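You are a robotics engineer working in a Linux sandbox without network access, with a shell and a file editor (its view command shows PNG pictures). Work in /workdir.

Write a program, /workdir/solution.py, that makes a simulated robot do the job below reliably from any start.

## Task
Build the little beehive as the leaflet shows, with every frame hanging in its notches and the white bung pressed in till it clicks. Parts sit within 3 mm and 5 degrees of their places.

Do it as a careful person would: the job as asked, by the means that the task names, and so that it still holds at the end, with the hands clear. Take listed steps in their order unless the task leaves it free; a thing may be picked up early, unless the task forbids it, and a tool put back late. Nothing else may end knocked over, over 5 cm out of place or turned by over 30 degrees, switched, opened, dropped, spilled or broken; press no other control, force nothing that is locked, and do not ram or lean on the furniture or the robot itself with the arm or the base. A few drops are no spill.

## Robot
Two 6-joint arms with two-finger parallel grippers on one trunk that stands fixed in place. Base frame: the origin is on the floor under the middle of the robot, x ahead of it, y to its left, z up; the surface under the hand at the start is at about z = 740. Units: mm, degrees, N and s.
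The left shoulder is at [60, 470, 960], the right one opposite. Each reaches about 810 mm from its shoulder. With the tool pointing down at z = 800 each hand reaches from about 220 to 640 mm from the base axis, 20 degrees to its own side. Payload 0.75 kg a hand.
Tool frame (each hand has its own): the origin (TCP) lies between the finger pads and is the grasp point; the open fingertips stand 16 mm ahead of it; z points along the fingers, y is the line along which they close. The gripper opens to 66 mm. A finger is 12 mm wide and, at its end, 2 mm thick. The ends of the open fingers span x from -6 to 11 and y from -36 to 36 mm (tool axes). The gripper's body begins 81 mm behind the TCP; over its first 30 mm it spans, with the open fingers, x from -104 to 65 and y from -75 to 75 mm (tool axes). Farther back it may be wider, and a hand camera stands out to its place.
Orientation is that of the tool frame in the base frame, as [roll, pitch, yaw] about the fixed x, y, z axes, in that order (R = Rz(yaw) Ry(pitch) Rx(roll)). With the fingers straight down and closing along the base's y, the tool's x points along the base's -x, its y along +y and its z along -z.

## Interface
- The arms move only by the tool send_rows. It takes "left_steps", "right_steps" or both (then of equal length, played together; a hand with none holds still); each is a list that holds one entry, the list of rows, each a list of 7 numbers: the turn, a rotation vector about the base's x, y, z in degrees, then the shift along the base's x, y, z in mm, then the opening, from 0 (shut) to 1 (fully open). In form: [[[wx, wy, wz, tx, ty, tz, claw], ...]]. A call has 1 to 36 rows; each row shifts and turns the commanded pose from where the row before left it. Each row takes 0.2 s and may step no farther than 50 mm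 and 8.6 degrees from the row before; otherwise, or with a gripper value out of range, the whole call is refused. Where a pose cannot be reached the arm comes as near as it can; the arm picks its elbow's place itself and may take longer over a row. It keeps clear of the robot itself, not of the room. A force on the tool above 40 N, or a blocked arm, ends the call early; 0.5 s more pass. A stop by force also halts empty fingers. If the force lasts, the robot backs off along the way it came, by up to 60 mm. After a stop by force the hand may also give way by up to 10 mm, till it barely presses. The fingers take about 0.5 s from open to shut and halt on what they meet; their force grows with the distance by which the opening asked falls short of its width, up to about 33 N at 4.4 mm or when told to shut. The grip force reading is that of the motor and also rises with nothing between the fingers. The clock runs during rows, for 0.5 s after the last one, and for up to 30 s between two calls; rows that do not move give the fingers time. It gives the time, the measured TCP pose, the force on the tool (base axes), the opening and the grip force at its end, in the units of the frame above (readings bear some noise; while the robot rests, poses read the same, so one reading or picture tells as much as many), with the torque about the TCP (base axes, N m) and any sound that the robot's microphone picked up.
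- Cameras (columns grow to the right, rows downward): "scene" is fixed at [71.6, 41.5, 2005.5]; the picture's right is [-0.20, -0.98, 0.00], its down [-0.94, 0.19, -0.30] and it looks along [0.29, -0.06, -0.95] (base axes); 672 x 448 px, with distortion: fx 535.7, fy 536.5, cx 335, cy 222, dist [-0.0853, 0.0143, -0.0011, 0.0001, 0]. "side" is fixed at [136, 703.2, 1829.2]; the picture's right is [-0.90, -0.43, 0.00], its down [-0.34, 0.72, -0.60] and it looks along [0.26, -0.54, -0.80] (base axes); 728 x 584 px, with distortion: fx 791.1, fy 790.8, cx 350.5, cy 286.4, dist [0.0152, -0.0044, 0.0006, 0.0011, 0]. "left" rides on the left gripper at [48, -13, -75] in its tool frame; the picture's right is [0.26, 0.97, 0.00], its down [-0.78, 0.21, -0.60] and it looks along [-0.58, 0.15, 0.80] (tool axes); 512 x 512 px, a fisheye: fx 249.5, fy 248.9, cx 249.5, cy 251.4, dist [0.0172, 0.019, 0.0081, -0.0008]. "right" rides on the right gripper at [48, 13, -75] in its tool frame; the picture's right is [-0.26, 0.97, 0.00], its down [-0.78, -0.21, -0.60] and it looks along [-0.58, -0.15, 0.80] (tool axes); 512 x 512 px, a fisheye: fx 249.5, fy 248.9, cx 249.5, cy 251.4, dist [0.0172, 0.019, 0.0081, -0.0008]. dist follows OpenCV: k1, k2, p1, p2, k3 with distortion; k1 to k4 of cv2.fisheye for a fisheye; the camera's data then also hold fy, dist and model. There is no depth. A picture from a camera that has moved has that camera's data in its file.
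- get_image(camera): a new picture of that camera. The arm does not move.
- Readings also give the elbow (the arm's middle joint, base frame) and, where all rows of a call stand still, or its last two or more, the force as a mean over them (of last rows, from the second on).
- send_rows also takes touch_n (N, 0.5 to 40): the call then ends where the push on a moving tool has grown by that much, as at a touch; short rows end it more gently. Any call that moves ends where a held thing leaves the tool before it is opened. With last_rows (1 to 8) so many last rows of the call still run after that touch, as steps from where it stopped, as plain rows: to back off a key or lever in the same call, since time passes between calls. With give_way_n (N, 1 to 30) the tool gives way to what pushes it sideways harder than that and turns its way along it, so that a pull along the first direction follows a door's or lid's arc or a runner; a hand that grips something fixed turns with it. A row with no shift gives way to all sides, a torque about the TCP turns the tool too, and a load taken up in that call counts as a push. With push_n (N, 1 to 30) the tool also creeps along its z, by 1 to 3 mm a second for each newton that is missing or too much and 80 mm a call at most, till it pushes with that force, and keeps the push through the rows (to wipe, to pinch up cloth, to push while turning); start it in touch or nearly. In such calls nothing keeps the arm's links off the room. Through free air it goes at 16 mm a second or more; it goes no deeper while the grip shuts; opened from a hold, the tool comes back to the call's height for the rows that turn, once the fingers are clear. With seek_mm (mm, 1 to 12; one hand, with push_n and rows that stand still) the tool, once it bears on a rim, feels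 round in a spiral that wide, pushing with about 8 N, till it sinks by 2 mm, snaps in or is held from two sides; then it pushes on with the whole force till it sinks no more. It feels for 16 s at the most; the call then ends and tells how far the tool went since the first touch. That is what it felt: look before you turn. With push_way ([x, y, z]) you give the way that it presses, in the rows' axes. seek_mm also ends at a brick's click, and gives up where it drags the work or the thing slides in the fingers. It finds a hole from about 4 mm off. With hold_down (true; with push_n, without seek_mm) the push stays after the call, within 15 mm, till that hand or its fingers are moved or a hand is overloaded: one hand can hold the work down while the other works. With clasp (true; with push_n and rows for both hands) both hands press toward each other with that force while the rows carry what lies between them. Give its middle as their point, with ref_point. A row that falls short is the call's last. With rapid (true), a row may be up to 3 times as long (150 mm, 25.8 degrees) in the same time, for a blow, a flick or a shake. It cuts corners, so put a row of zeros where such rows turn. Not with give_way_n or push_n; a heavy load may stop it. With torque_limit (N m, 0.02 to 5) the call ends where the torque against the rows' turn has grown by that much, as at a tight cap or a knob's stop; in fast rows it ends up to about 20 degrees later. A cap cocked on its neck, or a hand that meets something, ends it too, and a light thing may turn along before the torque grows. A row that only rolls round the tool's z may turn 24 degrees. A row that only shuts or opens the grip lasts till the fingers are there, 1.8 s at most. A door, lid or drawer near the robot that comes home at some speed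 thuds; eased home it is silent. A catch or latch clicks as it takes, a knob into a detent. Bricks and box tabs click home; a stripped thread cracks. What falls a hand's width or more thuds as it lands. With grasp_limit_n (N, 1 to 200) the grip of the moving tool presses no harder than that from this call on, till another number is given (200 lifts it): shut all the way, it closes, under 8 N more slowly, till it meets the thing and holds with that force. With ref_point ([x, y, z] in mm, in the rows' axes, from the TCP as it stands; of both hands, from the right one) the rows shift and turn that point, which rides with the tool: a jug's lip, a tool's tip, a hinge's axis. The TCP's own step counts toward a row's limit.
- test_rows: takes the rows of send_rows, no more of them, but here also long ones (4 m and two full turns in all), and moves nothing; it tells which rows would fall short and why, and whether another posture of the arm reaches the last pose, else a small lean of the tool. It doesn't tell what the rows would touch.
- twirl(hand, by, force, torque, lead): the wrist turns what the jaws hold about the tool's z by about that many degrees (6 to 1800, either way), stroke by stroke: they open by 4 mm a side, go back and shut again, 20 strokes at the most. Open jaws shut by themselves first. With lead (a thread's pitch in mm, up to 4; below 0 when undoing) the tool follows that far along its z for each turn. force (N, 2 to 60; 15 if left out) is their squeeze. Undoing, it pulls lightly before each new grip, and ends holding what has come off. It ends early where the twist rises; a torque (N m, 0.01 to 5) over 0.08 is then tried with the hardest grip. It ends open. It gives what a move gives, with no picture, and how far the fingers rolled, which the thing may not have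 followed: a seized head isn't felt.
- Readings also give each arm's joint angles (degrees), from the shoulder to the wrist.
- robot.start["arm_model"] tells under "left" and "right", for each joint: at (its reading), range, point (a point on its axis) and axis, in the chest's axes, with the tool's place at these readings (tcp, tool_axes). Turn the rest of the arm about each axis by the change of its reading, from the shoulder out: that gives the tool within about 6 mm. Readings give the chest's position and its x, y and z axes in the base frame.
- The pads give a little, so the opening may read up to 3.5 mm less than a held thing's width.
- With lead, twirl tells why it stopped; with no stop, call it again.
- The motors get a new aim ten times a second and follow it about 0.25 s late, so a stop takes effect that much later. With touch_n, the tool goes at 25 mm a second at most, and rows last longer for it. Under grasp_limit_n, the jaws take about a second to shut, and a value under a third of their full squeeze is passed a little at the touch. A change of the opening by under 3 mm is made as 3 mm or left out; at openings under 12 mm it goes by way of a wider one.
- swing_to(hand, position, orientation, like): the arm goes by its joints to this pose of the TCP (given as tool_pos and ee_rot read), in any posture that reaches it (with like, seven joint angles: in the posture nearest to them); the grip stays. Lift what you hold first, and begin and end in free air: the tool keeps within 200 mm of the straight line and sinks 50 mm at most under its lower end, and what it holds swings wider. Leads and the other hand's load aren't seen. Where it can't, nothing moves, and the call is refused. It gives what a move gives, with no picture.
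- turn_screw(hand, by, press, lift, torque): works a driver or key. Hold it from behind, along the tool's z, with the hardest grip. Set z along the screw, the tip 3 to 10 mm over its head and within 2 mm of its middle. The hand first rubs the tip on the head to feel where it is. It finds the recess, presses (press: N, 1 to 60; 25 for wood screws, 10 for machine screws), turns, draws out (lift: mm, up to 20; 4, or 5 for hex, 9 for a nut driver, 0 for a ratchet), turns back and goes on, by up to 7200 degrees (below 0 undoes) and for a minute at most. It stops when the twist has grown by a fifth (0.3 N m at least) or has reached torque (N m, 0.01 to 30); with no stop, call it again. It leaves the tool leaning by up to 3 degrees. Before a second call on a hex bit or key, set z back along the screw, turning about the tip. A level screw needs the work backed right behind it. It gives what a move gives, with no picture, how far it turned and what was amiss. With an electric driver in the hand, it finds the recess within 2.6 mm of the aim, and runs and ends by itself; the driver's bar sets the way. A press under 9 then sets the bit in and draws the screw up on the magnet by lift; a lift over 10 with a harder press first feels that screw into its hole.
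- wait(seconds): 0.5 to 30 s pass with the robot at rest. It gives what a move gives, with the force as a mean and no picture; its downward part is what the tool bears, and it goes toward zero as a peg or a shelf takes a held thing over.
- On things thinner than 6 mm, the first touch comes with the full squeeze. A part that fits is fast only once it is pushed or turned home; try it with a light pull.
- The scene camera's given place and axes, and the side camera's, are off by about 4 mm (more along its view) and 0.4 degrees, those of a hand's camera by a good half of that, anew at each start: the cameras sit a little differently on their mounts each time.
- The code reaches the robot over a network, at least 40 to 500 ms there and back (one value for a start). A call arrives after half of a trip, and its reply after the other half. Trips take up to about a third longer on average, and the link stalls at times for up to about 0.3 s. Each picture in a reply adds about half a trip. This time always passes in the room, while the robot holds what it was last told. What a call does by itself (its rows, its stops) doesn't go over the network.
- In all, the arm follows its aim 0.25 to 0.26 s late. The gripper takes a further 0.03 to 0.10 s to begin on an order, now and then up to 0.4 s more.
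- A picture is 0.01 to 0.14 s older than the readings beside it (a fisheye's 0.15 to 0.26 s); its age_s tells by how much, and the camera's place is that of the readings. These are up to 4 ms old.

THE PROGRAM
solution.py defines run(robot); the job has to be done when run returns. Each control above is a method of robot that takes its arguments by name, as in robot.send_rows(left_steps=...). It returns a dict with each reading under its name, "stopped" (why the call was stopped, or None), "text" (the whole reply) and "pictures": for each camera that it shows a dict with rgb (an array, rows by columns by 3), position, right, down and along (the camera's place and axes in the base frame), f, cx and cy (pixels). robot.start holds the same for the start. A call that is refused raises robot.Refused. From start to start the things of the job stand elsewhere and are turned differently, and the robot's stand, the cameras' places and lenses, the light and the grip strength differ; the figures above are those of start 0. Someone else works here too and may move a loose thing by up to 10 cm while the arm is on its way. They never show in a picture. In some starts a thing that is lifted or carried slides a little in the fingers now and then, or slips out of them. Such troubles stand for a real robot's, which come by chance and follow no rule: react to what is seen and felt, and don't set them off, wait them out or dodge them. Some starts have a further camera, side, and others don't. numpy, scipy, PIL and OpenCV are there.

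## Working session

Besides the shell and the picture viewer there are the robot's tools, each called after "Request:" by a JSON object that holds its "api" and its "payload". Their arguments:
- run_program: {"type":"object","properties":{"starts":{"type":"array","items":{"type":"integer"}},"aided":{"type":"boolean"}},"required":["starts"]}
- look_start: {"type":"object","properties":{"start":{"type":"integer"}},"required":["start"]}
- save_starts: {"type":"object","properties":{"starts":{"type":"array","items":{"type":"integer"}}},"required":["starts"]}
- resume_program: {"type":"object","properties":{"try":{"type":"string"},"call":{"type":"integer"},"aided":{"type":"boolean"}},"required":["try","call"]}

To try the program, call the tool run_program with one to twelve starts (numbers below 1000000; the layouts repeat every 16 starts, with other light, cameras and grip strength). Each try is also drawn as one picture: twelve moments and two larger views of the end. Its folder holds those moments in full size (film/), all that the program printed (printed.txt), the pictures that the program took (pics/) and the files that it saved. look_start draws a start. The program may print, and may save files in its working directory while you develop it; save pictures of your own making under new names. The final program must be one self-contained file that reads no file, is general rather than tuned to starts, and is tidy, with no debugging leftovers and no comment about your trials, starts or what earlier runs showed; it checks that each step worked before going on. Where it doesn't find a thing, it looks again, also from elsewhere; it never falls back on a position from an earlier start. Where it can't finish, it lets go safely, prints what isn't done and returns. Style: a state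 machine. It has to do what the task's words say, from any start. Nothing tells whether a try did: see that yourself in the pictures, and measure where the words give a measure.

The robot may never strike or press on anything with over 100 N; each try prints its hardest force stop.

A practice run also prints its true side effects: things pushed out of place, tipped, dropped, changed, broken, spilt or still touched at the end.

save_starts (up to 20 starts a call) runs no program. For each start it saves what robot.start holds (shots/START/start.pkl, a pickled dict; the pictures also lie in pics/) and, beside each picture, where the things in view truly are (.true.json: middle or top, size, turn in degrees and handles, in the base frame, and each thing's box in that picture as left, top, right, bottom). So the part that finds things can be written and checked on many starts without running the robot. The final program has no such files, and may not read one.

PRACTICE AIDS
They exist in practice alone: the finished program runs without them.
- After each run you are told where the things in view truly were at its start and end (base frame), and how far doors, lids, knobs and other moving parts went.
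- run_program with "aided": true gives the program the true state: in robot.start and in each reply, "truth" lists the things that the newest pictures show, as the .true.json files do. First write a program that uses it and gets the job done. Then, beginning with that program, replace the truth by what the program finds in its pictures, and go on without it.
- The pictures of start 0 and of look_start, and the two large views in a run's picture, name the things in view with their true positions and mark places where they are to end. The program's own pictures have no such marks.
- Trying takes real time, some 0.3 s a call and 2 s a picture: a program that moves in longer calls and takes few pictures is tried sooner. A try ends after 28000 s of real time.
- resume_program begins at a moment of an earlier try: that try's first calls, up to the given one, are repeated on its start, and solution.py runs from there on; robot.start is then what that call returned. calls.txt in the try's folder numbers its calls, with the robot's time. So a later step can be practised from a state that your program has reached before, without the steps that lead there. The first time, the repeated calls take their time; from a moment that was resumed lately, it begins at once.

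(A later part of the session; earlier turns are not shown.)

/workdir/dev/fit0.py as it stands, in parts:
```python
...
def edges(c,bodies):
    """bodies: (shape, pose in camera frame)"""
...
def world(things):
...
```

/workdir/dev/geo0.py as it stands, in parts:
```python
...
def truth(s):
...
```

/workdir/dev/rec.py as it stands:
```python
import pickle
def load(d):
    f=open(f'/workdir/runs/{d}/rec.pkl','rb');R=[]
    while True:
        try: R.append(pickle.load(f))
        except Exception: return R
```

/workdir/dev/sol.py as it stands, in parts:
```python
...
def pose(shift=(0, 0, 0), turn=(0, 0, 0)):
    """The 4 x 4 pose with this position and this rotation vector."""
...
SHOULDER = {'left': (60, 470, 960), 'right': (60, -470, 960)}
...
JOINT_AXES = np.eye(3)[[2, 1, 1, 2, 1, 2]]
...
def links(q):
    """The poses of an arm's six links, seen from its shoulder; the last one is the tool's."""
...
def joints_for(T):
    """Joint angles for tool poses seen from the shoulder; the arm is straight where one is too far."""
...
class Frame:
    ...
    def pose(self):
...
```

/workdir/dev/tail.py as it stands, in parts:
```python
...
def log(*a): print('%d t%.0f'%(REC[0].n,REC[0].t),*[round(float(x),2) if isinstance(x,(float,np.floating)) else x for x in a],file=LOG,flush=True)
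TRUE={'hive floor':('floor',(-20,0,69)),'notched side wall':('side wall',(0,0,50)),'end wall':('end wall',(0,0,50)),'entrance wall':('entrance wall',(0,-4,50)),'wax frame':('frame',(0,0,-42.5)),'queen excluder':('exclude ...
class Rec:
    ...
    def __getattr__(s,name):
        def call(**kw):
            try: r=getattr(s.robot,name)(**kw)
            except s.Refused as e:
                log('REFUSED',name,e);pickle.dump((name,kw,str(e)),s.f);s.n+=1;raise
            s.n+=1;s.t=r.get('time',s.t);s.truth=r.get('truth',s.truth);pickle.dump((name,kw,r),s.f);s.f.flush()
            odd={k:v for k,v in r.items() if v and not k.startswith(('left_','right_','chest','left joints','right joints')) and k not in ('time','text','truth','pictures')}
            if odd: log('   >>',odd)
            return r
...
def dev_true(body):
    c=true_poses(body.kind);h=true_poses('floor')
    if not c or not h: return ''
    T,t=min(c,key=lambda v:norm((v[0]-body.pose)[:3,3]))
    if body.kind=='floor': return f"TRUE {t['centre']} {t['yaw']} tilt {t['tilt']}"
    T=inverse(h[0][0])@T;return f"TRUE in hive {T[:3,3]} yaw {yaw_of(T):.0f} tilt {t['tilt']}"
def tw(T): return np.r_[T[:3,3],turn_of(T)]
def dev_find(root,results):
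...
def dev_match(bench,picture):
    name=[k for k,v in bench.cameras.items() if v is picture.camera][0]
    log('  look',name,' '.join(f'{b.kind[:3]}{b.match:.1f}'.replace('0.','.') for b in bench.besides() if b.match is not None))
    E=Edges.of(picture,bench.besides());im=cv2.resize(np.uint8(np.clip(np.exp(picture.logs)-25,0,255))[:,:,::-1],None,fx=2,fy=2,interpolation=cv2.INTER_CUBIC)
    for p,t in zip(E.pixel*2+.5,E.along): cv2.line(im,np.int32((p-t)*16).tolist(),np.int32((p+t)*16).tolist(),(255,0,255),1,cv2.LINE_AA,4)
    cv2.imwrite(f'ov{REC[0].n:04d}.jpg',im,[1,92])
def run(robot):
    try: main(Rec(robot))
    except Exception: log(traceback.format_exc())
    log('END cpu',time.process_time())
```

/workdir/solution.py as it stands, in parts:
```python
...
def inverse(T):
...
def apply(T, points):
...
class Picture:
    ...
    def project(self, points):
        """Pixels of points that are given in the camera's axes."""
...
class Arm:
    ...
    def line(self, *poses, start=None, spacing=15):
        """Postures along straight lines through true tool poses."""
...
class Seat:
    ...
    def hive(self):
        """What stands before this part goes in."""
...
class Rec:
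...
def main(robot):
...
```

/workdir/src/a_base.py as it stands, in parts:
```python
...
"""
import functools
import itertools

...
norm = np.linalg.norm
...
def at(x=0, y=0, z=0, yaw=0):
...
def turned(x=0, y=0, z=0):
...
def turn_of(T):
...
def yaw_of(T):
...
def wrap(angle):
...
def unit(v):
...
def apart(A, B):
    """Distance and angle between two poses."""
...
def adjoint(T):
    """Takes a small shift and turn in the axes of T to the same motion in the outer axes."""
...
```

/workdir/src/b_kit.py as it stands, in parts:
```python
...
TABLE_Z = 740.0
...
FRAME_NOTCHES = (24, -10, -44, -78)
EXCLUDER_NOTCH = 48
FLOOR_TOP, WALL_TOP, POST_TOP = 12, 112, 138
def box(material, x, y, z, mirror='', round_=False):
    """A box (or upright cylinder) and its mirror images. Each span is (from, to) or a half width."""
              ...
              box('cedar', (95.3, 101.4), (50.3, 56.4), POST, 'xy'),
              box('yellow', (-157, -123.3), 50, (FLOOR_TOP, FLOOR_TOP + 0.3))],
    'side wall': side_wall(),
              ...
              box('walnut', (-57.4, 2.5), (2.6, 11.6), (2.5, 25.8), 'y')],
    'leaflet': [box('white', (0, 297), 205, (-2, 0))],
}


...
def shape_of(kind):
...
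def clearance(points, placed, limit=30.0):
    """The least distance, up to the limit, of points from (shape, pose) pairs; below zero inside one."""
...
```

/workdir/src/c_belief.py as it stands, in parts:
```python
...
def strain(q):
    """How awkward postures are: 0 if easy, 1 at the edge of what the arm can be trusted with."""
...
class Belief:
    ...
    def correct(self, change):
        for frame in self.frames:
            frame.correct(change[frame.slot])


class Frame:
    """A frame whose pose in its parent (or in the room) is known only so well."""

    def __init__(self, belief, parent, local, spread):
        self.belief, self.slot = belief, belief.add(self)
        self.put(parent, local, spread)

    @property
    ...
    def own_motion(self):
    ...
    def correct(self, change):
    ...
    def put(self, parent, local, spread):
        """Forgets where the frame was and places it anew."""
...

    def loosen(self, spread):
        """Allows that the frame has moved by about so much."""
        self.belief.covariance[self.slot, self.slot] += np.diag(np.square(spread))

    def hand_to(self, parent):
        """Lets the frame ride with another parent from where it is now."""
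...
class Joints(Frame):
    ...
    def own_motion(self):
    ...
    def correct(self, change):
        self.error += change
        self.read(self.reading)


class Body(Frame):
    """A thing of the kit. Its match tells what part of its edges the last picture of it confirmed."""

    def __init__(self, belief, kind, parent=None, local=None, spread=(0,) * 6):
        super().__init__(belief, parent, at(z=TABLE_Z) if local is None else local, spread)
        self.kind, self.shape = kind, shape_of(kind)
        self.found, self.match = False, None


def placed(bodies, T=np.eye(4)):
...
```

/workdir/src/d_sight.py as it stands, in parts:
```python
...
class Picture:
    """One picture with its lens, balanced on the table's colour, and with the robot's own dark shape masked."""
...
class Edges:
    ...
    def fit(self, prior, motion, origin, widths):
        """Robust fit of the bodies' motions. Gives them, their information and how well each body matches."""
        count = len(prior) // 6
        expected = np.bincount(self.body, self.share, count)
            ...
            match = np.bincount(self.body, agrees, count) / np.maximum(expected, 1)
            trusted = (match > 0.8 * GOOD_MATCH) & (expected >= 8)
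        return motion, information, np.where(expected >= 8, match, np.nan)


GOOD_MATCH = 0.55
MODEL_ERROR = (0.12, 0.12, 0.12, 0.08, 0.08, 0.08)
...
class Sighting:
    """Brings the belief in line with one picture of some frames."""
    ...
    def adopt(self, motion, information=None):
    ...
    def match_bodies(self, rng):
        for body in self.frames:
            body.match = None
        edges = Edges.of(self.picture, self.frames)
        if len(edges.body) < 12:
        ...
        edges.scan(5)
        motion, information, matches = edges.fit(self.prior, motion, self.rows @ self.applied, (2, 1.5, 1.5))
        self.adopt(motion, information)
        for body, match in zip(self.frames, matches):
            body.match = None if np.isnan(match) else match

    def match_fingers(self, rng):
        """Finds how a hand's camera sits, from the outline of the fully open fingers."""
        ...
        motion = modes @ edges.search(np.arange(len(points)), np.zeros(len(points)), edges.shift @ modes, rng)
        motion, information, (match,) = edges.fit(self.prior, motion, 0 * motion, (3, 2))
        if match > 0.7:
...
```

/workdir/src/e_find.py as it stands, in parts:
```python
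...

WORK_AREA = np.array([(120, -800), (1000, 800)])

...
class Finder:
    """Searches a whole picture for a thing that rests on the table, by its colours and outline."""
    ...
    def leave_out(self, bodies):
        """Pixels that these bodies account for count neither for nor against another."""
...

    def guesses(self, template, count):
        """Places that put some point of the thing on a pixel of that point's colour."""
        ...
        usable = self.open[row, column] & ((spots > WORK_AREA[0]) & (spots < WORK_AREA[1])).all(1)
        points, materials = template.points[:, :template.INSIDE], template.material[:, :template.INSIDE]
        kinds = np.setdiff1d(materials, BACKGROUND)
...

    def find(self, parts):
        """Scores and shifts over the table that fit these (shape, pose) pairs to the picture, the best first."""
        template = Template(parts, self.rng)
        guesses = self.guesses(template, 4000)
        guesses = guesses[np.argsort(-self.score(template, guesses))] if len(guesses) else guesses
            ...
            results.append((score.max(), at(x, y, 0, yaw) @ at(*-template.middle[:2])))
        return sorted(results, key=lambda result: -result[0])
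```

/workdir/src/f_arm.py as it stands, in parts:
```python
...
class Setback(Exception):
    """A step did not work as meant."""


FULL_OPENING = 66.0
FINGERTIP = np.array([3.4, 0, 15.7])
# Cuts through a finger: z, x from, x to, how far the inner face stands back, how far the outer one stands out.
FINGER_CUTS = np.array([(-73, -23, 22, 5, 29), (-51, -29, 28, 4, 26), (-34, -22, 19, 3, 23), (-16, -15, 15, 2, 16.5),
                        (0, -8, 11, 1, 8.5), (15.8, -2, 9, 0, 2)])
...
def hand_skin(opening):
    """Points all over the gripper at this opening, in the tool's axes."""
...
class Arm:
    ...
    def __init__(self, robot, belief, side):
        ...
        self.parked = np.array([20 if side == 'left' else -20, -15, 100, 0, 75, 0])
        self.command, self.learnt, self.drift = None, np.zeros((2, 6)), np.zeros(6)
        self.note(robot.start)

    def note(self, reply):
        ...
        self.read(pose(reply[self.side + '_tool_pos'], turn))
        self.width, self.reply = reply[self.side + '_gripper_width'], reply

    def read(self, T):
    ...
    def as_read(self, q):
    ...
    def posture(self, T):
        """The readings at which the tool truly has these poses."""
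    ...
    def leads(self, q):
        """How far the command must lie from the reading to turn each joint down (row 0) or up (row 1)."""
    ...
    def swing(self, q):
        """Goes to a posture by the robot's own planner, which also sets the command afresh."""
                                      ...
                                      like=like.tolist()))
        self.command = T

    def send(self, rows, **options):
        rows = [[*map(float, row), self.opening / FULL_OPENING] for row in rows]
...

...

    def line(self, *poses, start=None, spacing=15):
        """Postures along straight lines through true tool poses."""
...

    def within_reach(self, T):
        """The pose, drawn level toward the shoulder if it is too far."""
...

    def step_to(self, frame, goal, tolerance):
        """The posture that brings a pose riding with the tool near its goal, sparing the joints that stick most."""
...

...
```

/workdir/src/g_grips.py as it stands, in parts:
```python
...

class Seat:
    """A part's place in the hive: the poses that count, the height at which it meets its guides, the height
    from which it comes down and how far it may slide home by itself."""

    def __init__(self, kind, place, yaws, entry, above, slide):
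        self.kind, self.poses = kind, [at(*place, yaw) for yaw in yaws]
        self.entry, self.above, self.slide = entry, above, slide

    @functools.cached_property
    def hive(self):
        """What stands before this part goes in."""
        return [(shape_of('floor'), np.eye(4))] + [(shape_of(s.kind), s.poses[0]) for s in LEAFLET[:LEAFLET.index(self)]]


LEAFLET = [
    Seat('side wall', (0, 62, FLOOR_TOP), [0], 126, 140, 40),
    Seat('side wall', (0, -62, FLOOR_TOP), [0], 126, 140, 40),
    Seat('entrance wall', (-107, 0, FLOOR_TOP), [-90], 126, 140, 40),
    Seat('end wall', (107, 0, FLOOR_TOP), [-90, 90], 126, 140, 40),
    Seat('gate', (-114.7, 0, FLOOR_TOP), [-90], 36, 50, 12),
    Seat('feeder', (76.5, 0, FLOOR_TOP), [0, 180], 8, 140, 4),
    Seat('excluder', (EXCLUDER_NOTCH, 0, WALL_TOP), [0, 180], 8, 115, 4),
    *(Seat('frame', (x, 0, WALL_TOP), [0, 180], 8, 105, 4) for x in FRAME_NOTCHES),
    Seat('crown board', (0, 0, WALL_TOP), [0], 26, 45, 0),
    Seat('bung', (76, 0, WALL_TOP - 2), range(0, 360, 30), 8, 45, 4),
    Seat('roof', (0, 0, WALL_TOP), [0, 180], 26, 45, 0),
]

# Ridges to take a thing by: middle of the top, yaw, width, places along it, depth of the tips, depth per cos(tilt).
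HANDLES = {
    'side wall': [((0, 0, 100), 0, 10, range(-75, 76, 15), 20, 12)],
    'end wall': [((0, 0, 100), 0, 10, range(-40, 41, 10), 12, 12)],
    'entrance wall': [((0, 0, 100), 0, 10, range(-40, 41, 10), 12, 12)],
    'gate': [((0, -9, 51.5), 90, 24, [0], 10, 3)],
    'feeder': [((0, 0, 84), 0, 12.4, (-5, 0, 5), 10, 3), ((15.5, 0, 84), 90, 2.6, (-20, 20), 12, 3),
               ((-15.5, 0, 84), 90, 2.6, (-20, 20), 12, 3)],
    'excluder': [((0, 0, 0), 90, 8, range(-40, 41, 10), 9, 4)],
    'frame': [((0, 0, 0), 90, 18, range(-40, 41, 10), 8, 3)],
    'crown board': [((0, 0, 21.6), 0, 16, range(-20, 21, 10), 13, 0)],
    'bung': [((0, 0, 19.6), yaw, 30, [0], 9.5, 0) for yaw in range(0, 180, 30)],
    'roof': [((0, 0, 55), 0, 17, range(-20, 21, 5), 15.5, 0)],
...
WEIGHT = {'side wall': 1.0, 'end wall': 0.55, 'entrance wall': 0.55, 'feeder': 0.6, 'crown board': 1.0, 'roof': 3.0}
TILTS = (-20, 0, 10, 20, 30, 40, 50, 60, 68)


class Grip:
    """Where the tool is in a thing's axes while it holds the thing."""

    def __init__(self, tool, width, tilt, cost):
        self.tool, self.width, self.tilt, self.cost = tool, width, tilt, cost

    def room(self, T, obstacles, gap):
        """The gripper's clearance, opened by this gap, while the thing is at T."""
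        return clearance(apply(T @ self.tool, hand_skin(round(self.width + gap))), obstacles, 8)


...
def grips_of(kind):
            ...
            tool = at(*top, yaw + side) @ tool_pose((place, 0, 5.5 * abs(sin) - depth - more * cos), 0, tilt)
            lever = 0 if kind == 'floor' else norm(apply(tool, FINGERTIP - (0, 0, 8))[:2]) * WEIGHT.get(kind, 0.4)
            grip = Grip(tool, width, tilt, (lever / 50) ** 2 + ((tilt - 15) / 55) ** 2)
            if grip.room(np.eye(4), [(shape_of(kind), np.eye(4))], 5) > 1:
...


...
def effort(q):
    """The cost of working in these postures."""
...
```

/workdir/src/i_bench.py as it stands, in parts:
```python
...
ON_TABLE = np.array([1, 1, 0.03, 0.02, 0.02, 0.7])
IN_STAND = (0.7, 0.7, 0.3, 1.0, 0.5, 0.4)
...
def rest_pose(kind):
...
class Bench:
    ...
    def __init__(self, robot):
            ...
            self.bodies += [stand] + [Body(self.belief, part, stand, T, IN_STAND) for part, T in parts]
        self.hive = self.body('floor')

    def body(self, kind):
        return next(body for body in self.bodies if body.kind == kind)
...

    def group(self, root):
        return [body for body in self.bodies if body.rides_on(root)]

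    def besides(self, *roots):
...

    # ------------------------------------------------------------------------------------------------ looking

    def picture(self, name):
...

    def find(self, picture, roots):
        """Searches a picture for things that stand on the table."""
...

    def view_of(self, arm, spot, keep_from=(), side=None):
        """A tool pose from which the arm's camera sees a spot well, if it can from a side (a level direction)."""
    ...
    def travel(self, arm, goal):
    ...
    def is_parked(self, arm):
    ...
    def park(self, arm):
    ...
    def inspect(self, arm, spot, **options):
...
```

View /workdir/dev/a.png

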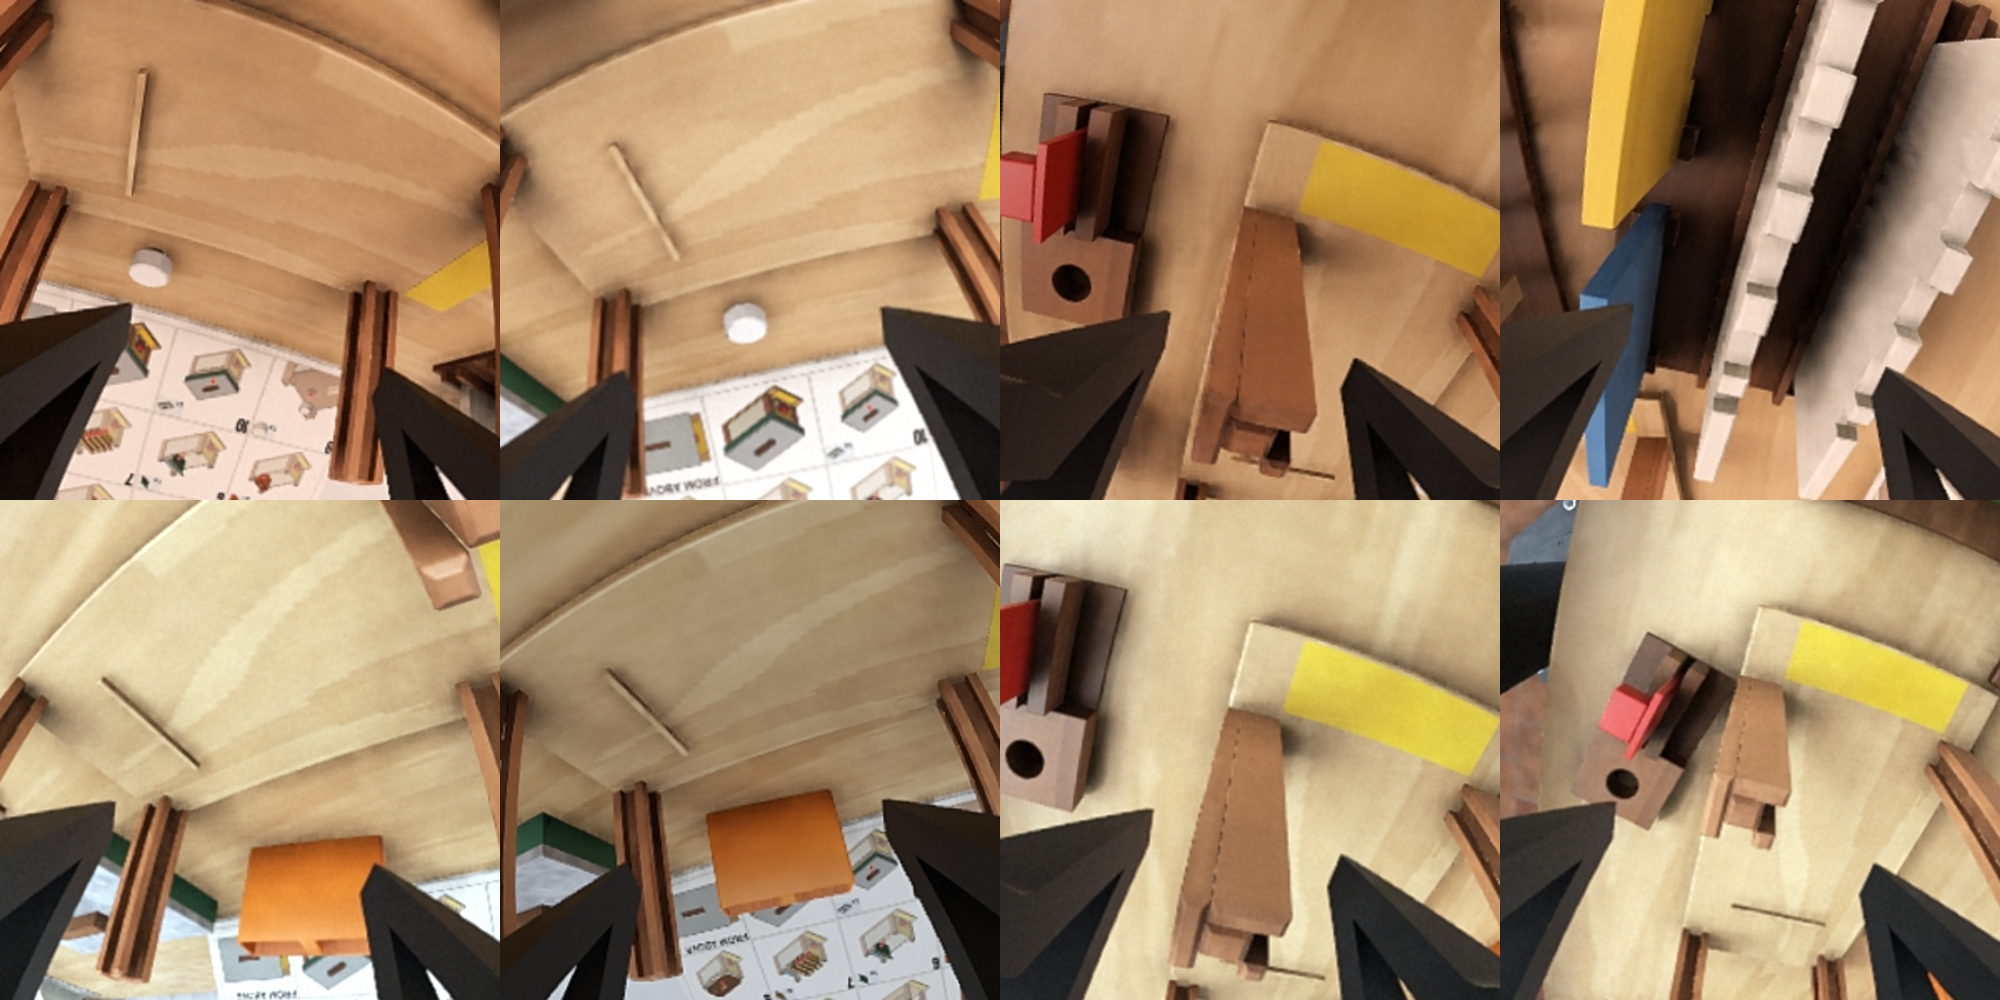

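View /workdir/runs/009_start4/film.png

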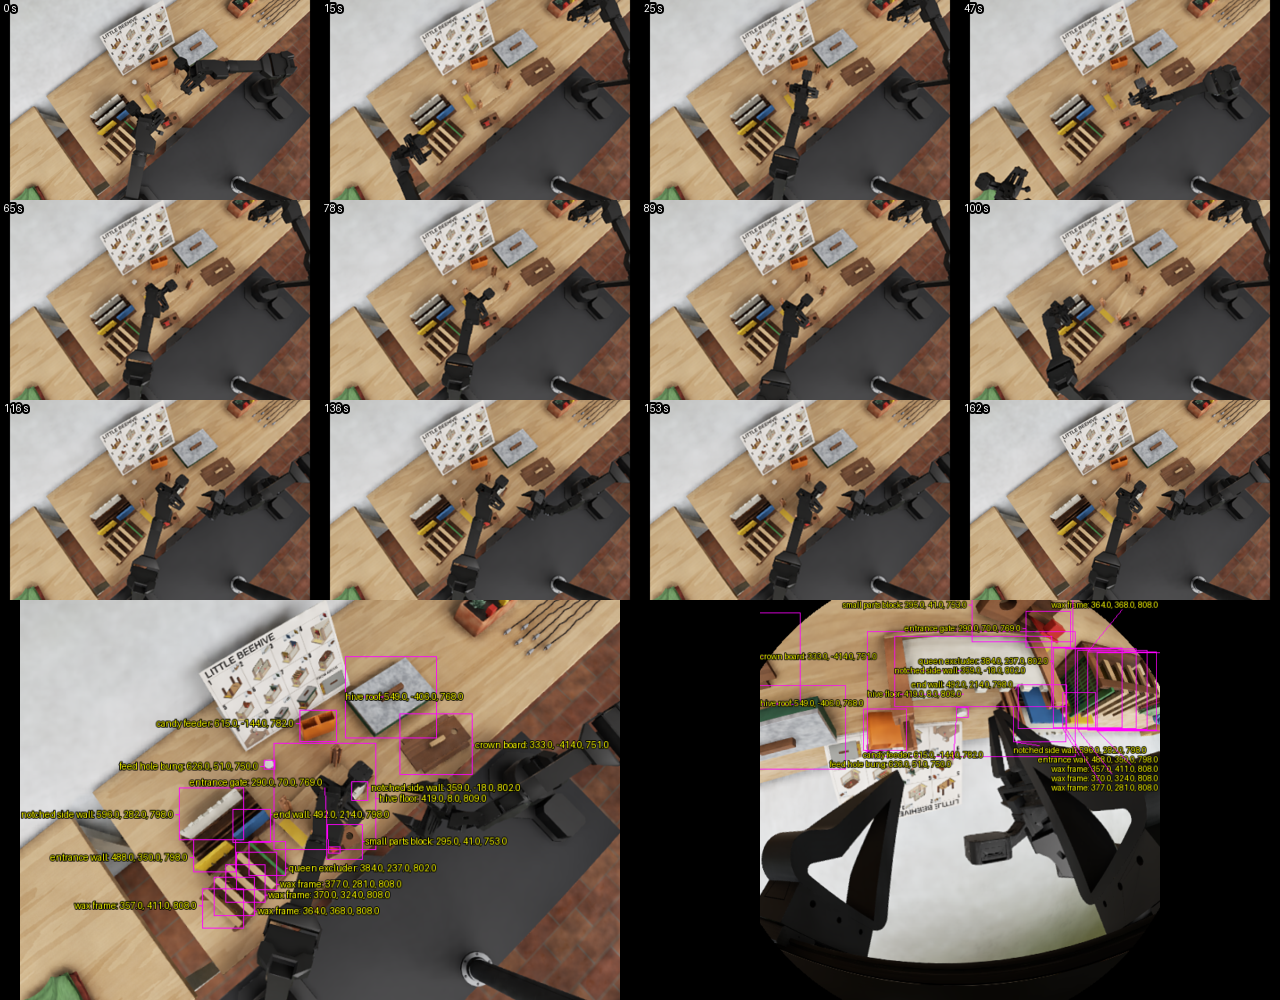

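```bash
cd /workdir; export OMP_NUM_THREADS=1 OPENBLAS_NUM_THREADS=1; cat >> dev/rec.py <<'E'
class Replay:
    class Refused(Exception): pass
    def __init__(s,d,stop=1e9): s.R=load(d);s.start=s.R[0][2];s.i=0;s.stop=stop
    def __getattr__(s,name):
        def call(**kw):
            s.i+=1
            if s.i>s.stop or s.i>=len(s.R): raise KeyboardInterrupt
            assert s.R[s.i][0]==name,(s.i,name,s.R[s.i][0])
            if isinstance(s.R[s.i][2],str): raise s.Refused(s.R[s.i][2])
            return s.R[s.i][2]
        return call
E
mkdir -p /tmp/rp; cd /tmp/rp; cat > /workdir/dev/r1.py <<'E'
import sys;sys.path[:0]=['/workdir','/workdir/dev']
import solution as S,rec,cv2,numpy as np
from solution import *
V=[]
def dm(b,p): V.append((S.REC[0].n,p,inverse(p.camera.pose)@b.hive.pose))
S.dev_match=dm
try: S.main(S.Rec(rec.Replay('009_start13',49)))
except KeyboardInterrupt: pass
def ortho(n,O,U,W,nu,nw,k):
    _,p,T=[v for v in V if v[0]==n][0]
    u,w=np.meshgrid(np.arange(nu*k)/k,np.arange(nw*k)/k);P=np.array(O)+u[...,None]*U+w[...,None]*np.array(W)
    im=cv2.remap(np.uint8(np.clip(np.exp(p.logs)-25,0,255))[:,:,::-1],np.float32(p.project(apply(T,P))),None,cv2.INTER_CUBIC)
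    for i in range(0,nu,5): cv2.line(im,(i*k,0),(i*k,12 if i%10 else 25),(255,0,0))
    for i in range(0,nw,5): cv2.line(im,(0,i*k),(12 if i%10 else 25,i*k),(255,0,0))
    return im
a=np.hstack([ortho(n,(40,50,12),(1,0,0),(0,-1,0),50,100,6) for n in (10,15,13,33)])
b=np.hstack([ortho(21,(-118.7,y,150),(0,1,0),(0,0,-1),40,40,10) for y in (-80,)]+[ortho(48,(90,-73.7,150),(1,0,0),(0,0,-1),40,40,10),ortho(10,(-125,50.3,150),(1,0,0),(0,0,-1),40,40,10)])
for v in V: print(v[0],inverse(v[2])[:3,3]) if v[0] in (10,15,13,33,21,48) else 0
cv2.imwrite('/workdir/dev/a.png',np.vstack([a,b]))
E
python3 /workdir/dev/r1.py; cd /workdir/dev; python3 tab.py | head -20 | cut -c1-220
```

```text
10 [  18.3 -146.4  165.2]
13 [ 257.3 -112.6  149.5]
15 [  -1.9 -115.9  192.8]
21 [-176.7  -76.5  199.6]
33 [-178.2  -75.3  249.2]
48 [ 152.8 -242.7  238.7]Traceback (most recent call last):
  File "/workdir/dev/tab.py", line 6, in <module>
    for t in json.load(open(f'shots/{s}/pics/000_{c}.true.json'))['things']:
                       ~~~~^^^^^^^^^^^^^^^^^^^^^^^^^^^^^^^^^^^^^
FileNotFoundError: [Errno 2] No such file or directory: 'shots/0/pics/000_scene.true.json'
```

View /workdir/dev/a.png

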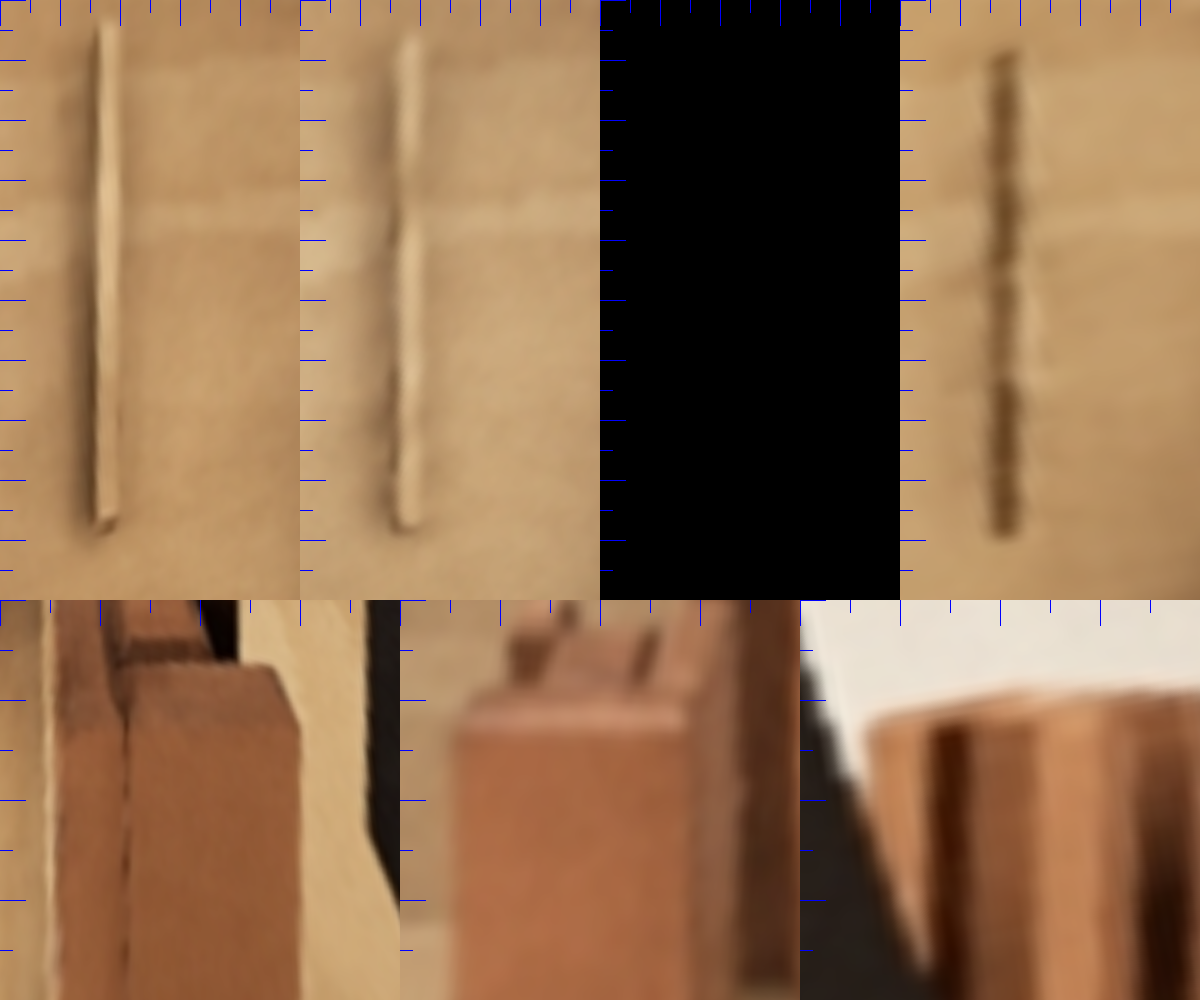

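```bash
cd /tmp/rp; export OMP_NUM_THREADS=1 OPENBLAS_NUM_THREADS=1; cat > /workdir/dev/r2.py <<'E'
import sys;sys.path[:0]=['/workdir','/workdir/dev']
import rec,numpy as np
from sol import *
np.set_printoptions(suppress=True,precision=3,linewidth=200)
X=[];Y=[]
for d in ('009_start13','009_start9','009_start4','009_start6'):
    C={}
    for name,kw,r in rec.load(d):
        if name=='swing_to': C[kw['hand']]=pose(kw['position'],Rotation.from_euler('xyz',kw['orientation'],degrees=True).as_rotvec(degrees=True))
        if name=='send_rows':
            s='left' if 'left_steps' in kw else 'right'
            if any('out of reach' in k for k in r): break
            for row in kw[s+'_steps'][0]:
                p=C[s][:3,3]+row[3:6];C[s]=pose(turn=row[:3])@C[s];C[s][:3,3]=p
            S=inverse(pose(SHOULDER[s]));T=S@pose(r[s+'_tool_pos'],Rotation.from_euler('xyz',r[s+'_ee_rot'],degrees=True).as_rotvec(degrees=True))
            q=joints_for(T);o=joints_for(S@C[s]);F=np.array(r[s+'_contact_force']);M=np.array(r[s+'_wrist_torque'])
            Y.append([(L[:3,:3]@a)@(np.cross((T-L)[:3,3]/1000,F)+M) for L,a in zip(links(q),JOINT_AXES)]);X.append(o-q)
X,Y=np.array(X),np.array(Y)
for j in range(6):
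    k,b=np.polyfit(X[:,j],-Y[:,j],1);print(j,'Nm/deg',round(k,3),'Nm/rad',round(k*57.3),'b',round(b,2),'res',round(np.std(-Y[:,j]-k*X[:,j]-b),3),np.percentile(X[:,j],[0,25,75,100]))
print(r['text'][:1500])
E
python3 /workdir/dev/r2.py; cd /workdir; grep -h ' drag ' runs/009_start{13,4}/log.txt | cut -c1-170; python3 dev/tab.py | cut -c1-250 | head -18
```

```text
0 Nm/deg 1.556 Nm/rad 89 b -0.08 res 0.462 [-0.528 -0.163  0.088  0.403]
1 Nm/deg 1.115 Nm/rad 64 b 1.72 res 1.948 [-3.685 -2.822 -0.294  3.093]
2 Nm/deg 3.854 Nm/rad 221 b 1.4 res 1.927 [-1.528 -0.545  0.078  1.136]
3 Nm/deg -0.104 Nm/rad -6 b 0.01 res 0.215 [-0.516 -0.231  0.11   0.655]
4 Nm/deg -0.778 Nm/rad -45 b 0.31 res 1.739 [-1.388 -0.228  0.211  0.71 ]
5 Nm/deg 0.023 Nm/rad 1 b -0.0 res 0.037 [-0.959 -0.206  0.123  0.633]
taken
16 t48 drag 0.01 left 10 [-116.4  -62.0  132.1    0.0  170.0    0.0]
24 t63 drag left miss [-0.3 -1.5 -0.1] [ 0.1 -0.0 -0.1] F [10.7, -11.3, -1.6] w 23.8 32.9 q [-46.1  29.5  85.0  -6.0  57.0  44.7]
26 t66 drag left miss [-0.6 -1.3 -0.3] [-0.1  0.1 -0.3] F [9.9, -11.8, -2.3] w 23.8 33.0 q [-45.4  25.3  92.2  -6.5  53.9  45.1]
28 t68 drag left miss [-0.3 -1.0 -0.3] [-0.4 -0.1 -0.2] F [8.9, -10.4, -3.0] w 23.8 33.4 q [-44.6  21.2  99.0  -6.8  50.9  45.3]
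17 t55 drag 0.01 left 10 [-116.4  -62.0  132.1    0.0  170.0    0.0]
29 t78 drag left miss [ 1.0 -1.2 -0.3] [-0.2 -0.1  0.0] F [11.1, -12.9, -2.5] w 23.6 32.8 q [-49.6  35.2  75.2  -4.7  64.7  48.1]
31 t81 drag left miss [ 1.4 -0.9 -0.6] [ 0.1 -0.1  0.0] F [10.1, -11.9, -3.6] w 23.6 32.5 q [-49.9  30.1  84.1  -4.1  60.6  44.2]
33 t83 drag left miss [ 1.9 -0.8 -1.0] [-0.1  0.1  0.1] F [9.9, -11.3, -3.1] w 23.6 33.7 q [-50.1  25.5  92.1  -4.1  56.9  40.4]
hive floor [278.0, 148.0, 138.0] {'name', 'centre', 'foot_top_z', 'tilt', 'box', 'size', 'yaw'} {(278.0, 148.0, 138.0)}
    0:544,-142,809 y-170 | 1:559,-46,809 y-83 | 2:566,-108,809 y-90 | 3:489,-54,809 y-85 | 4:453,-60,809 y-96 | 5:540,-48,809 y2 | 6:529,-8,809 y-120 | 7:595,-111,809 y-165 | 8:538,-3,809 y-90 | 9:537,-11,809 y-123 | 10:565,0,809 y-112 | 11:539,-76,8
notched side wall [201.0, 10.0, 100.0] {'name', 'centre', 'foot_top_z', 'tilt', 'box', 'size', 'yaw'} {(201.0, 10.0, 100.0)}
end wall [112.0, 10.0, 100.0] {'name', 'centre', 'foot_top_z', 'tilt', 'box', 'size', 'yaw'} {(112.0, 10.0, 100.0)}
    0:527,123,798 y-84 | 1:524,242,798 y-103 | 2:495,150,798 y-92 | 3:479,213,798 y-90 | 4:492,214,798 y-90 | 5:500,183,798 y-90 | 6:556,265,798 y-87 | 7:592,145,798 y-89 | 8:527,276,798 y-82 | 9:540,239,798 y-77 | 10:559,258,798 y-78 | 11:515,180,79
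entrance wall [112.0, 18.0, 100.0] {'name', 'centre', 'foot_top_z', 'tilt', 'box', 'size', 'yaw'} {(112.0, 18.0, 100.0)}
wax frame [18.0, 134.0, 85.0] {'name', 'centre', 'foot_top_z', 'tilt', 'box', 'size', 'yaw'} {(18.0, 134.0, 85.0)}
queen excluder [8.0, 134.0, 98.0] {'name', 'centre', 'foot_top_z', 'tilt', 'box', 'size', 'yaw'} {(8.0, 134.0, 98.0)}
    0:400,180,802 y-84 | 1:388,237,802 y-92 | 2:368,143,802 y-86 | 3:369,181,802 y-78 | 4:384,237,802 y-81 | 5:373,154,802 y-96 | 6:380,209,802 y-99 | 7:460,213,802 y-75 | 8:369,196,802 y-96 | 9:355,206,802 y-89 | 10:397,274,802 y-78 | 11:368,189,802
candy feeder [34.0, 108.0, 84.0] {'name', 'centre', 'foot_top_z', 'tilt', 'box', 'size', 'yaw'} {(34.0, 108.0, 84.0)}
    0:353,-162,782 y-1 | 1:327,-138,782 y-38 | 2:427,5,782 y-14 | 3:325,-167,782 y128 | 4:615,-144,782 y-19 | 5:401,-232,782 y138 | 6:333,-95,782 y165 | 7:390,-108,782 y-5 | 8:374,-111,782 y173 | 9:354,-105,782 y-14 | 10:363,-122,782 y69 | 11:355,-13
entrance gate [40.0, 23.0, 52.0] {'name', 'centre', 'foot_top_z', 'tilt', 'box', 'size', 'yaw'} {(40.0, 23.0, 52.0)}
    0:317,52,770 y-80 | 1:389,110,770 y-90 | 2:315,-48,770 y-78 | 3:281,57,770 y-68 | 4:291,70,770 y-103 | 5:328,42,770 y-86 | 6:325,121,770 y-87 | 7:460,116,770 y-80 | 8:386,56,770 y-105 | 9:330,99,770 y-91 | 10:363,114,770 y-105 | 11:378,35,770 y-9
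crown board [224.0, 134.0, 22.0] {'name', 'centre', 'foot_top_z', 'tilt', 'box', 'size', 'yaw'} {(224.0, 134.0, 22.0)}
    0:364,-383,751 y-86 | 1:446,-362,751 y-87 | 2:450,-450,751 y-67 | 3:312,-415,751 y-80 | 4:333,-414,751 y-99 | 5:415,-439,751 y-76 | 6:374,-360,751 y-99 | 7:434,-351,751 y-88 | 8:363,-338,751 y88 | 9:398,-336,751 y-96 | 10:401,-416,751 y87 | 11:36
hive roof [255.0, 165.0, 56.0] {'name', 'centre', 'foot_top_z', 'tilt', 'box', 'size', 'yaw'} {(255.0, 165.0, 56.0)}
    0:581,-421,768 y85 | 1:664,-368,768 y89 | 2:685,-490,768 y-92 | 3:512,-428,768 y90 | 4:549,-406,768 y-95 | 5:738,-470,768 y27 | 6:586,-350,768 y-81 | 7:651,-475,768 y99 | 8:574,-363,768 y-72 | 9:605,-332,768 y-86 | 10:586,-324,768 y-89 | 11:569,-
feed hole bung [30.0, 30.0, 20.0] {'name', 'centre', 'foot_top_z', 'tilt', 'box', 'size', 'yaw'} {(30.0, 30.0, 20.0)}
```

```bash
cd /workdir; cp -r src /tmp/src_v1; python3 - <<'E'
import re
def sub(f,a,b):
    s=open(f).read(); assert s.count(a)==1,(f,a,s.count(a)); open(f,'w').write(s.replace(a,b))
sub('src/a_base.py','import functools\n','import collections\nimport functools\n')
sub('src/b_kit.py',"""              box('yellow', (-157""","""              box('pine', (54.7, 58.6), 40, (FLOOR_TOP, FLOOR_TOP + 5)),
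              box('yellow', (-157""")
sub('src/b_kit.py',"""    'leaflet': [box('white', (0, 297), 205, (-2, 0))],
""","""    'leaflet': [box('white', (0, 297), 205, (-2, 0))],
    'table': [box('table', (100, 1200), 1200, (TABLE_Z - 100, TABLE_Z))],
""")
sub('src/c_belief.py',"""            frame.correct(change[frame.slot])
""","""            frame.correct(change[frame.slot])

    def save(self):
        return self.covariance.copy(), [dict(vars(frame)) for frame in self.frames]

    def restore(self, saved):
        self.covariance = saved[0].copy()
        for frame, values in zip(self.frames, saved[1]):
            frame.__dict__ = dict(values)
""")
sub('src/c_belief.py','''    def loosen(self, spread):
        """Allows that the frame has moved by about so much."""
        self.belief.covariance[self.slot, self.slot] += np.diag(np.square(spread))
''','''    def loosen(self, spread, axes=np.eye(4)):
        """Allows that the frame has moved by about so much, along and round axes that are given in its own."""
        modes = adjoint(axes) * spread
        self.belief.covariance[self.slot, self.slot] += modes @ modes.T
''')
sub('src/c_belief.py','self.error += change','self.error = self.error + change')
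sub('src/c_belief.py','''        self.found, self.match = False, None
''','''        self.found, self.shown, self.match = False, 0, 0

    @property
    def root(self):
        return self.parent.root if isinstance(self.parent, Body) else self
''')
sub('src/c_belief.py','''"""A thing of the kit. Its match tells what part of its edges the last picture of it confirmed."""''','''"""A thing of the kit. Of its edge samples, the last picture should have shown so many, and this part did match."""''')
sub('src/d_sight.py','return motion, information, np.where(expected >= 8, match, np.nan)','return motion, information, expected * (expected >= 8), match * (expected >= 8)')
sub('src/d_sight.py','''"""Robust fit of the bodies' motions. Gives them, their information and how well each body matches."""''','''"""Robust fit of the bodies' motions. Gives them, their information, and each body's samples and match."""''')
sub('src/d_sight.py','            body.match = None\n','            body.shown = body.match = 0\n')
sub('src/d_sight.py','''        motion, information, matches = edges.fit(self.prior, motion, self.rows @ self.applied, (2, 1.5, 1.5))
        self.adopt(motion, information)
        for body, match in zip(self.frames, matches):
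            body.match = None if np.isnan(match) else match
''','''        motion, information, *counts = edges.fit(self.prior, motion, self.rows @ self.applied, (2, 1.5, 1.5))
        self.adopt(motion, information)
        for body, shown, match in zip(self.frames, *counts):
            body.shown, body.match = shown, match
''')
sub('src/d_sight.py','motion, information, (match,) =','motion, information, _, (match,) =')
sub('src/d_sight.py','match > 0.8 * GOOD_MATCH','match > GOOD_MATCH')
sub('src/d_sight.py','GOOD_MATCH = 0.55','GOOD_MATCH = 0.45')

f='src/f_arm.py'
sub(f,'''FINGERTIP = np.array([3.4, 0, 15.7])
''','''FINGERTIP = np.array([3.4, 0, 15.7])
PAD = pose(FINGERTIP - (0, 0, 8))
''')
sub(f,'''        self.command, self.learnt, self.drift = None, np.zeros((2, 6)), np.zeros(6)
''','''        self.command, self.command_known = None, False
        self.learnt, self.drift, self.urge = np.zeros((2, 6)), np.zeros(6), np.zeros(6)
        self.clicks = 0
''')
sub(f,'''        self.width, self.reply = reply[self.side + '_gripper_width'], reply
''','''        self.width, self.force = reply[self.side + '_gripper_width'], np.array(reply[self.side + '_contact_force'])
        self.clicks += 'click' in reply.get('text', '')
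        return reply
''')
sub(f,'''        self.command = T

    def send''','''        self.command, self.command_known, self.urge = T, True, np.zeros(6)

    def send''')
s=open(f).read()
a=s.index('    def send(');b=s.index('    def line(')
s=s[:a]+'''    def send(self, rows):
        rows = [[*map(float, row), self.opening / FULL_OPENING] for row in rows]
        for first in range(0, len(rows), 36):
            reply = self.note(self.robot.send_rows(**{self.side + '_steps': [rows[first:first + 36]]}))
            trouble = reply['stopped'] or next((key for key in reply if 'out of reach' in key), None)
            if trouble:
                self.command, self.command_known, self.urge = self.as_read(self.joints.reading), False, np.zeros(6)
                raise Setback(f'the {self.side} arm stopped: {trouble}')

    def rows_to(self, order, step=45):
        T = self.as_read(np.maximum(order + self.urge, (-180, -180, 23, -180, -180, -180)))
        turn, shift = turn_of(T @ inverse(self.command)), (T - self.command)[:3, 3]
        count = int(max(norm(shift) / step, norm(turn) / 8.4)) + 1
        self.command = T
        return [np.r_[turn, shift] / count] * count

    def follow(self, postures, urge=None):
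        """Passes through postures. In touch with something, each joint is urged on by so many degrees;
        in free air the joints' friction is learnt on the way."""
        start = here = self.joints.reading
        order = joints_for(inverse(pose(SHOULDER[self.side])) @ self.command) - self.urge
        self.urge = np.zeros(6) if urge is None else urge
        self.drift = self.drift * np.exp(-abs(postures[-1] - start).max() / 15)
        way, rows = np.zeros(6, int), []
        for q in postures:
            moves = abs(q - here) > 0.02
            way, here = np.where(moves, np.sign(q - here), way), np.where(moves, q, here)
            lead = np.where(way < 0, *self.leads(q))
            if not rows:
                rows = self.rows_to(np.where(moves, start + lead, order))      # takes up the slack first
            order = np.where(moves, q + lead, order)
            rows += self.rows_to(order)
        self.send(rows + [np.zeros(6)])
        if urge is None:
            q = self.joints.reading
            used = np.array([way < 0, way > 0]) & ((q - start) * way > 0.04)
            surprise = used * np.clip(order - q - self.leads(q), -0.8, 0.8)
            self.learnt += 0.15 * surprise
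            self.drift += 0.5 * surprise.sum(0)

    def relax(self):
        """Stays where it is and presses on nothing."""
        self.urge = np.zeros(6)
        self.send(self.rows_to(self.joints.reading + self.leads(self.joints.reading).mean(0), 15))

'''+s[b:]
a=s.index('    def step_to(')
s=s[:a]+'''    def step_to(self, frame, goal):
        """The posture that brings a pose riding with the tool near its goal, sparing the joints that stick most."""
        tolerance = np.array([0.3, 0.3, 0.7, 0.5, 0.5, 0.2])
        J = adjoint(inverse(frame)) @ self.joints.own_motion() / tolerance[:, None]
        miss = inverse(frame) @ goal
        miss = np.r_[miss[:3, 3], turn_of(miss)] / tolerance
        return self.joints.reading + np.linalg.solve(J.T @ J + np.diag([0.05, 0.3, 0.3, 0.05, 0.05, 0.05]), J.T @ miss)

    def guide(self, local, goal, free=True, insist=False):
        """Moves an upright frame that rides with the tool straight to a goal. Insisting adds to the last push."""
        for attempt in range(1 if insist else 3):
            frame = self.tool.pose @ local
            (distance, angle), miss = apart(frame, goal), (goal - frame)[:3, 3]
            if attempt and norm(miss / (0.5, 0.5, 1.5)) < 1 and angle < 0.6:
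                return
            path = self.line(goal @ inverse(local), spacing=9) if distance + 3 * angle > 9 else [self.step_to(frame, goal)]
            if strain(np.array(path)).max() > 1.18:
                raise Setback(f'the {self.side} arm is at the end of its reach')
            self.follow(path, None if free else self.urge + insist * (path[-1] - self.joints.reading))

    def rise(self, height):
        self.follow(self.line(self.within_reach(at(z=height) @ self.tool.pose), spacing=10))

    def open_to(self, opening):
        self.opening = float(np.clip(opening, 0, FULL_OPENING))
        self.send([np.zeros(6)] * 3)
'''
open(f,'w').write(s)

f='src/g_grips.py';s=open(f).read()
a=s.index('class Seat');b=s.index('# Ridges')
s=s[:a]+'''class Seat:
    """A part's place: the poses that count, the stations (shift along, height, lean) on the way down to it,
    how far the part may slide home by itself, and the kind of part whose play moves the place."""

    def __init__(self, kind, place, yaws, approach, slide=0, guide=None):
        self.kind, self.poses = kind, [place @ turned(z=yaw) for yaw in yaws]
        self.approach, self.above, self.slide, self.guide = approach, approach[0][1], slide, guide

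    def stations(self, place, slide, side=1):
        """The part's poses on its way down; a leaning part leads with one side's corner."""
        first, side = self.poses[0], side if self.approach[0][2] else 1
        return [first @ at(side * along, 0, height) @ turned(y=side * lean) @ inverse(first) @ place
                for along, height, lean in self.approach if height > slide + 5] + [at(z=slide) @ place]

    @functools.cached_property
    def hive(self):
        """What stands before this part goes in."""
        return [(shape_of('floor'), np.eye(4))] + [(shape_of(s.kind), s.poses[0]) for s in LEAFLET[:LEAFLET.index(self)]]


def straight(*heights):
    return [(0, height, 0) for height in heights]


def corner_first(lean):
    """One corner enters its groove, is moved to the groove's back, and the other corner follows."""
    return [(-2.5, 140, lean), (-2.5, 125.5, lean), (0.5, 123, lean), (0.3, 114, 0.6 * lean), *straight(90, 45)]


EITHER = (0, 180)
LEAFLET = [
    Seat('side wall', at(0, 62, FLOOR_TOP), [0], corner_first(3), slide=40),
    Seat('side wall', at(0, -62, FLOOR_TOP), [0], corner_first(3), slide=40),
    Seat('end wall', at(107, 0, FLOOR_TOP, -90), EITHER, corner_first(5), slide=40),
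    Seat('entrance wall', at(-107, 0, FLOOR_TOP, -90), [0], corner_first(5), slide=40),
    Seat('gate', at(-114.7, 0, FLOOR_TOP, -90), [0], straight(112, 50, 39, 29), slide=12, guide='entrance wall'),
    Seat('feeder', at(77, 0, FLOOR_TOP), EITHER, [(-5, 140, 0), (-5, 105, 0), (-2, 85, 0), (0, 10, 0)], slide=3),
    Seat('excluder', at(EXCLUDER_NOTCH, 0, WALL_TOP), EITHER, straight(115, 102, 80, 11), slide=4, guide='side wall'),
    *(Seat('frame', at(x, 0, WALL_TOP), EITHER, straight(100, 22, 11), slide=4, guide='side wall') for x in FRAME_NOTCHES),
    Seat('crown board', at(z=WALL_TOP), [0], straight(45, 30, 18)),
    Seat('bung', at(76, 0, WALL_TOP - 2), range(0, 360, 30), straight(40, 12), guide='crown board'),
    Seat('roof', at(z=WALL_TOP), EITHER, straight(48, 31, 18)),
]

'''+s[b:]
s=s.replace("norm(apply(tool, FINGERTIP - (0, 0, 8))[:2])","norm((tool @ PAD)[:2, 3])")
s=s.replace('''    def __init__(self, tool, width, tilt, cost):
        self.tool, self.width, self.tilt, self.cost = tool, width, tilt, cost
''','''    def __init__(self, tool, width, cost):
        self.tool, self.width, self.cost = tool, width, cost
''').replace('Grip(tool, width, tilt, (lever','Grip(tool, width, (lever')
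s=s.replace("hand_skin(round(self.width + gap))","hand_skin(round(min(self.width + gap, FULL_OPENING)))")
s+='''

def picks_of(arm, part, obstacles):
    """The cost, and the part's lean, for each grip by which an arm can take a part from where it is.
    A wall that is too far away can be tipped toward the arm in its rack."""
    grips, picks = grips_of(part.kind), {}
    tools = np.array([grip.tool for grip in grips])
    in_rack = part.root.kind == 'rack'
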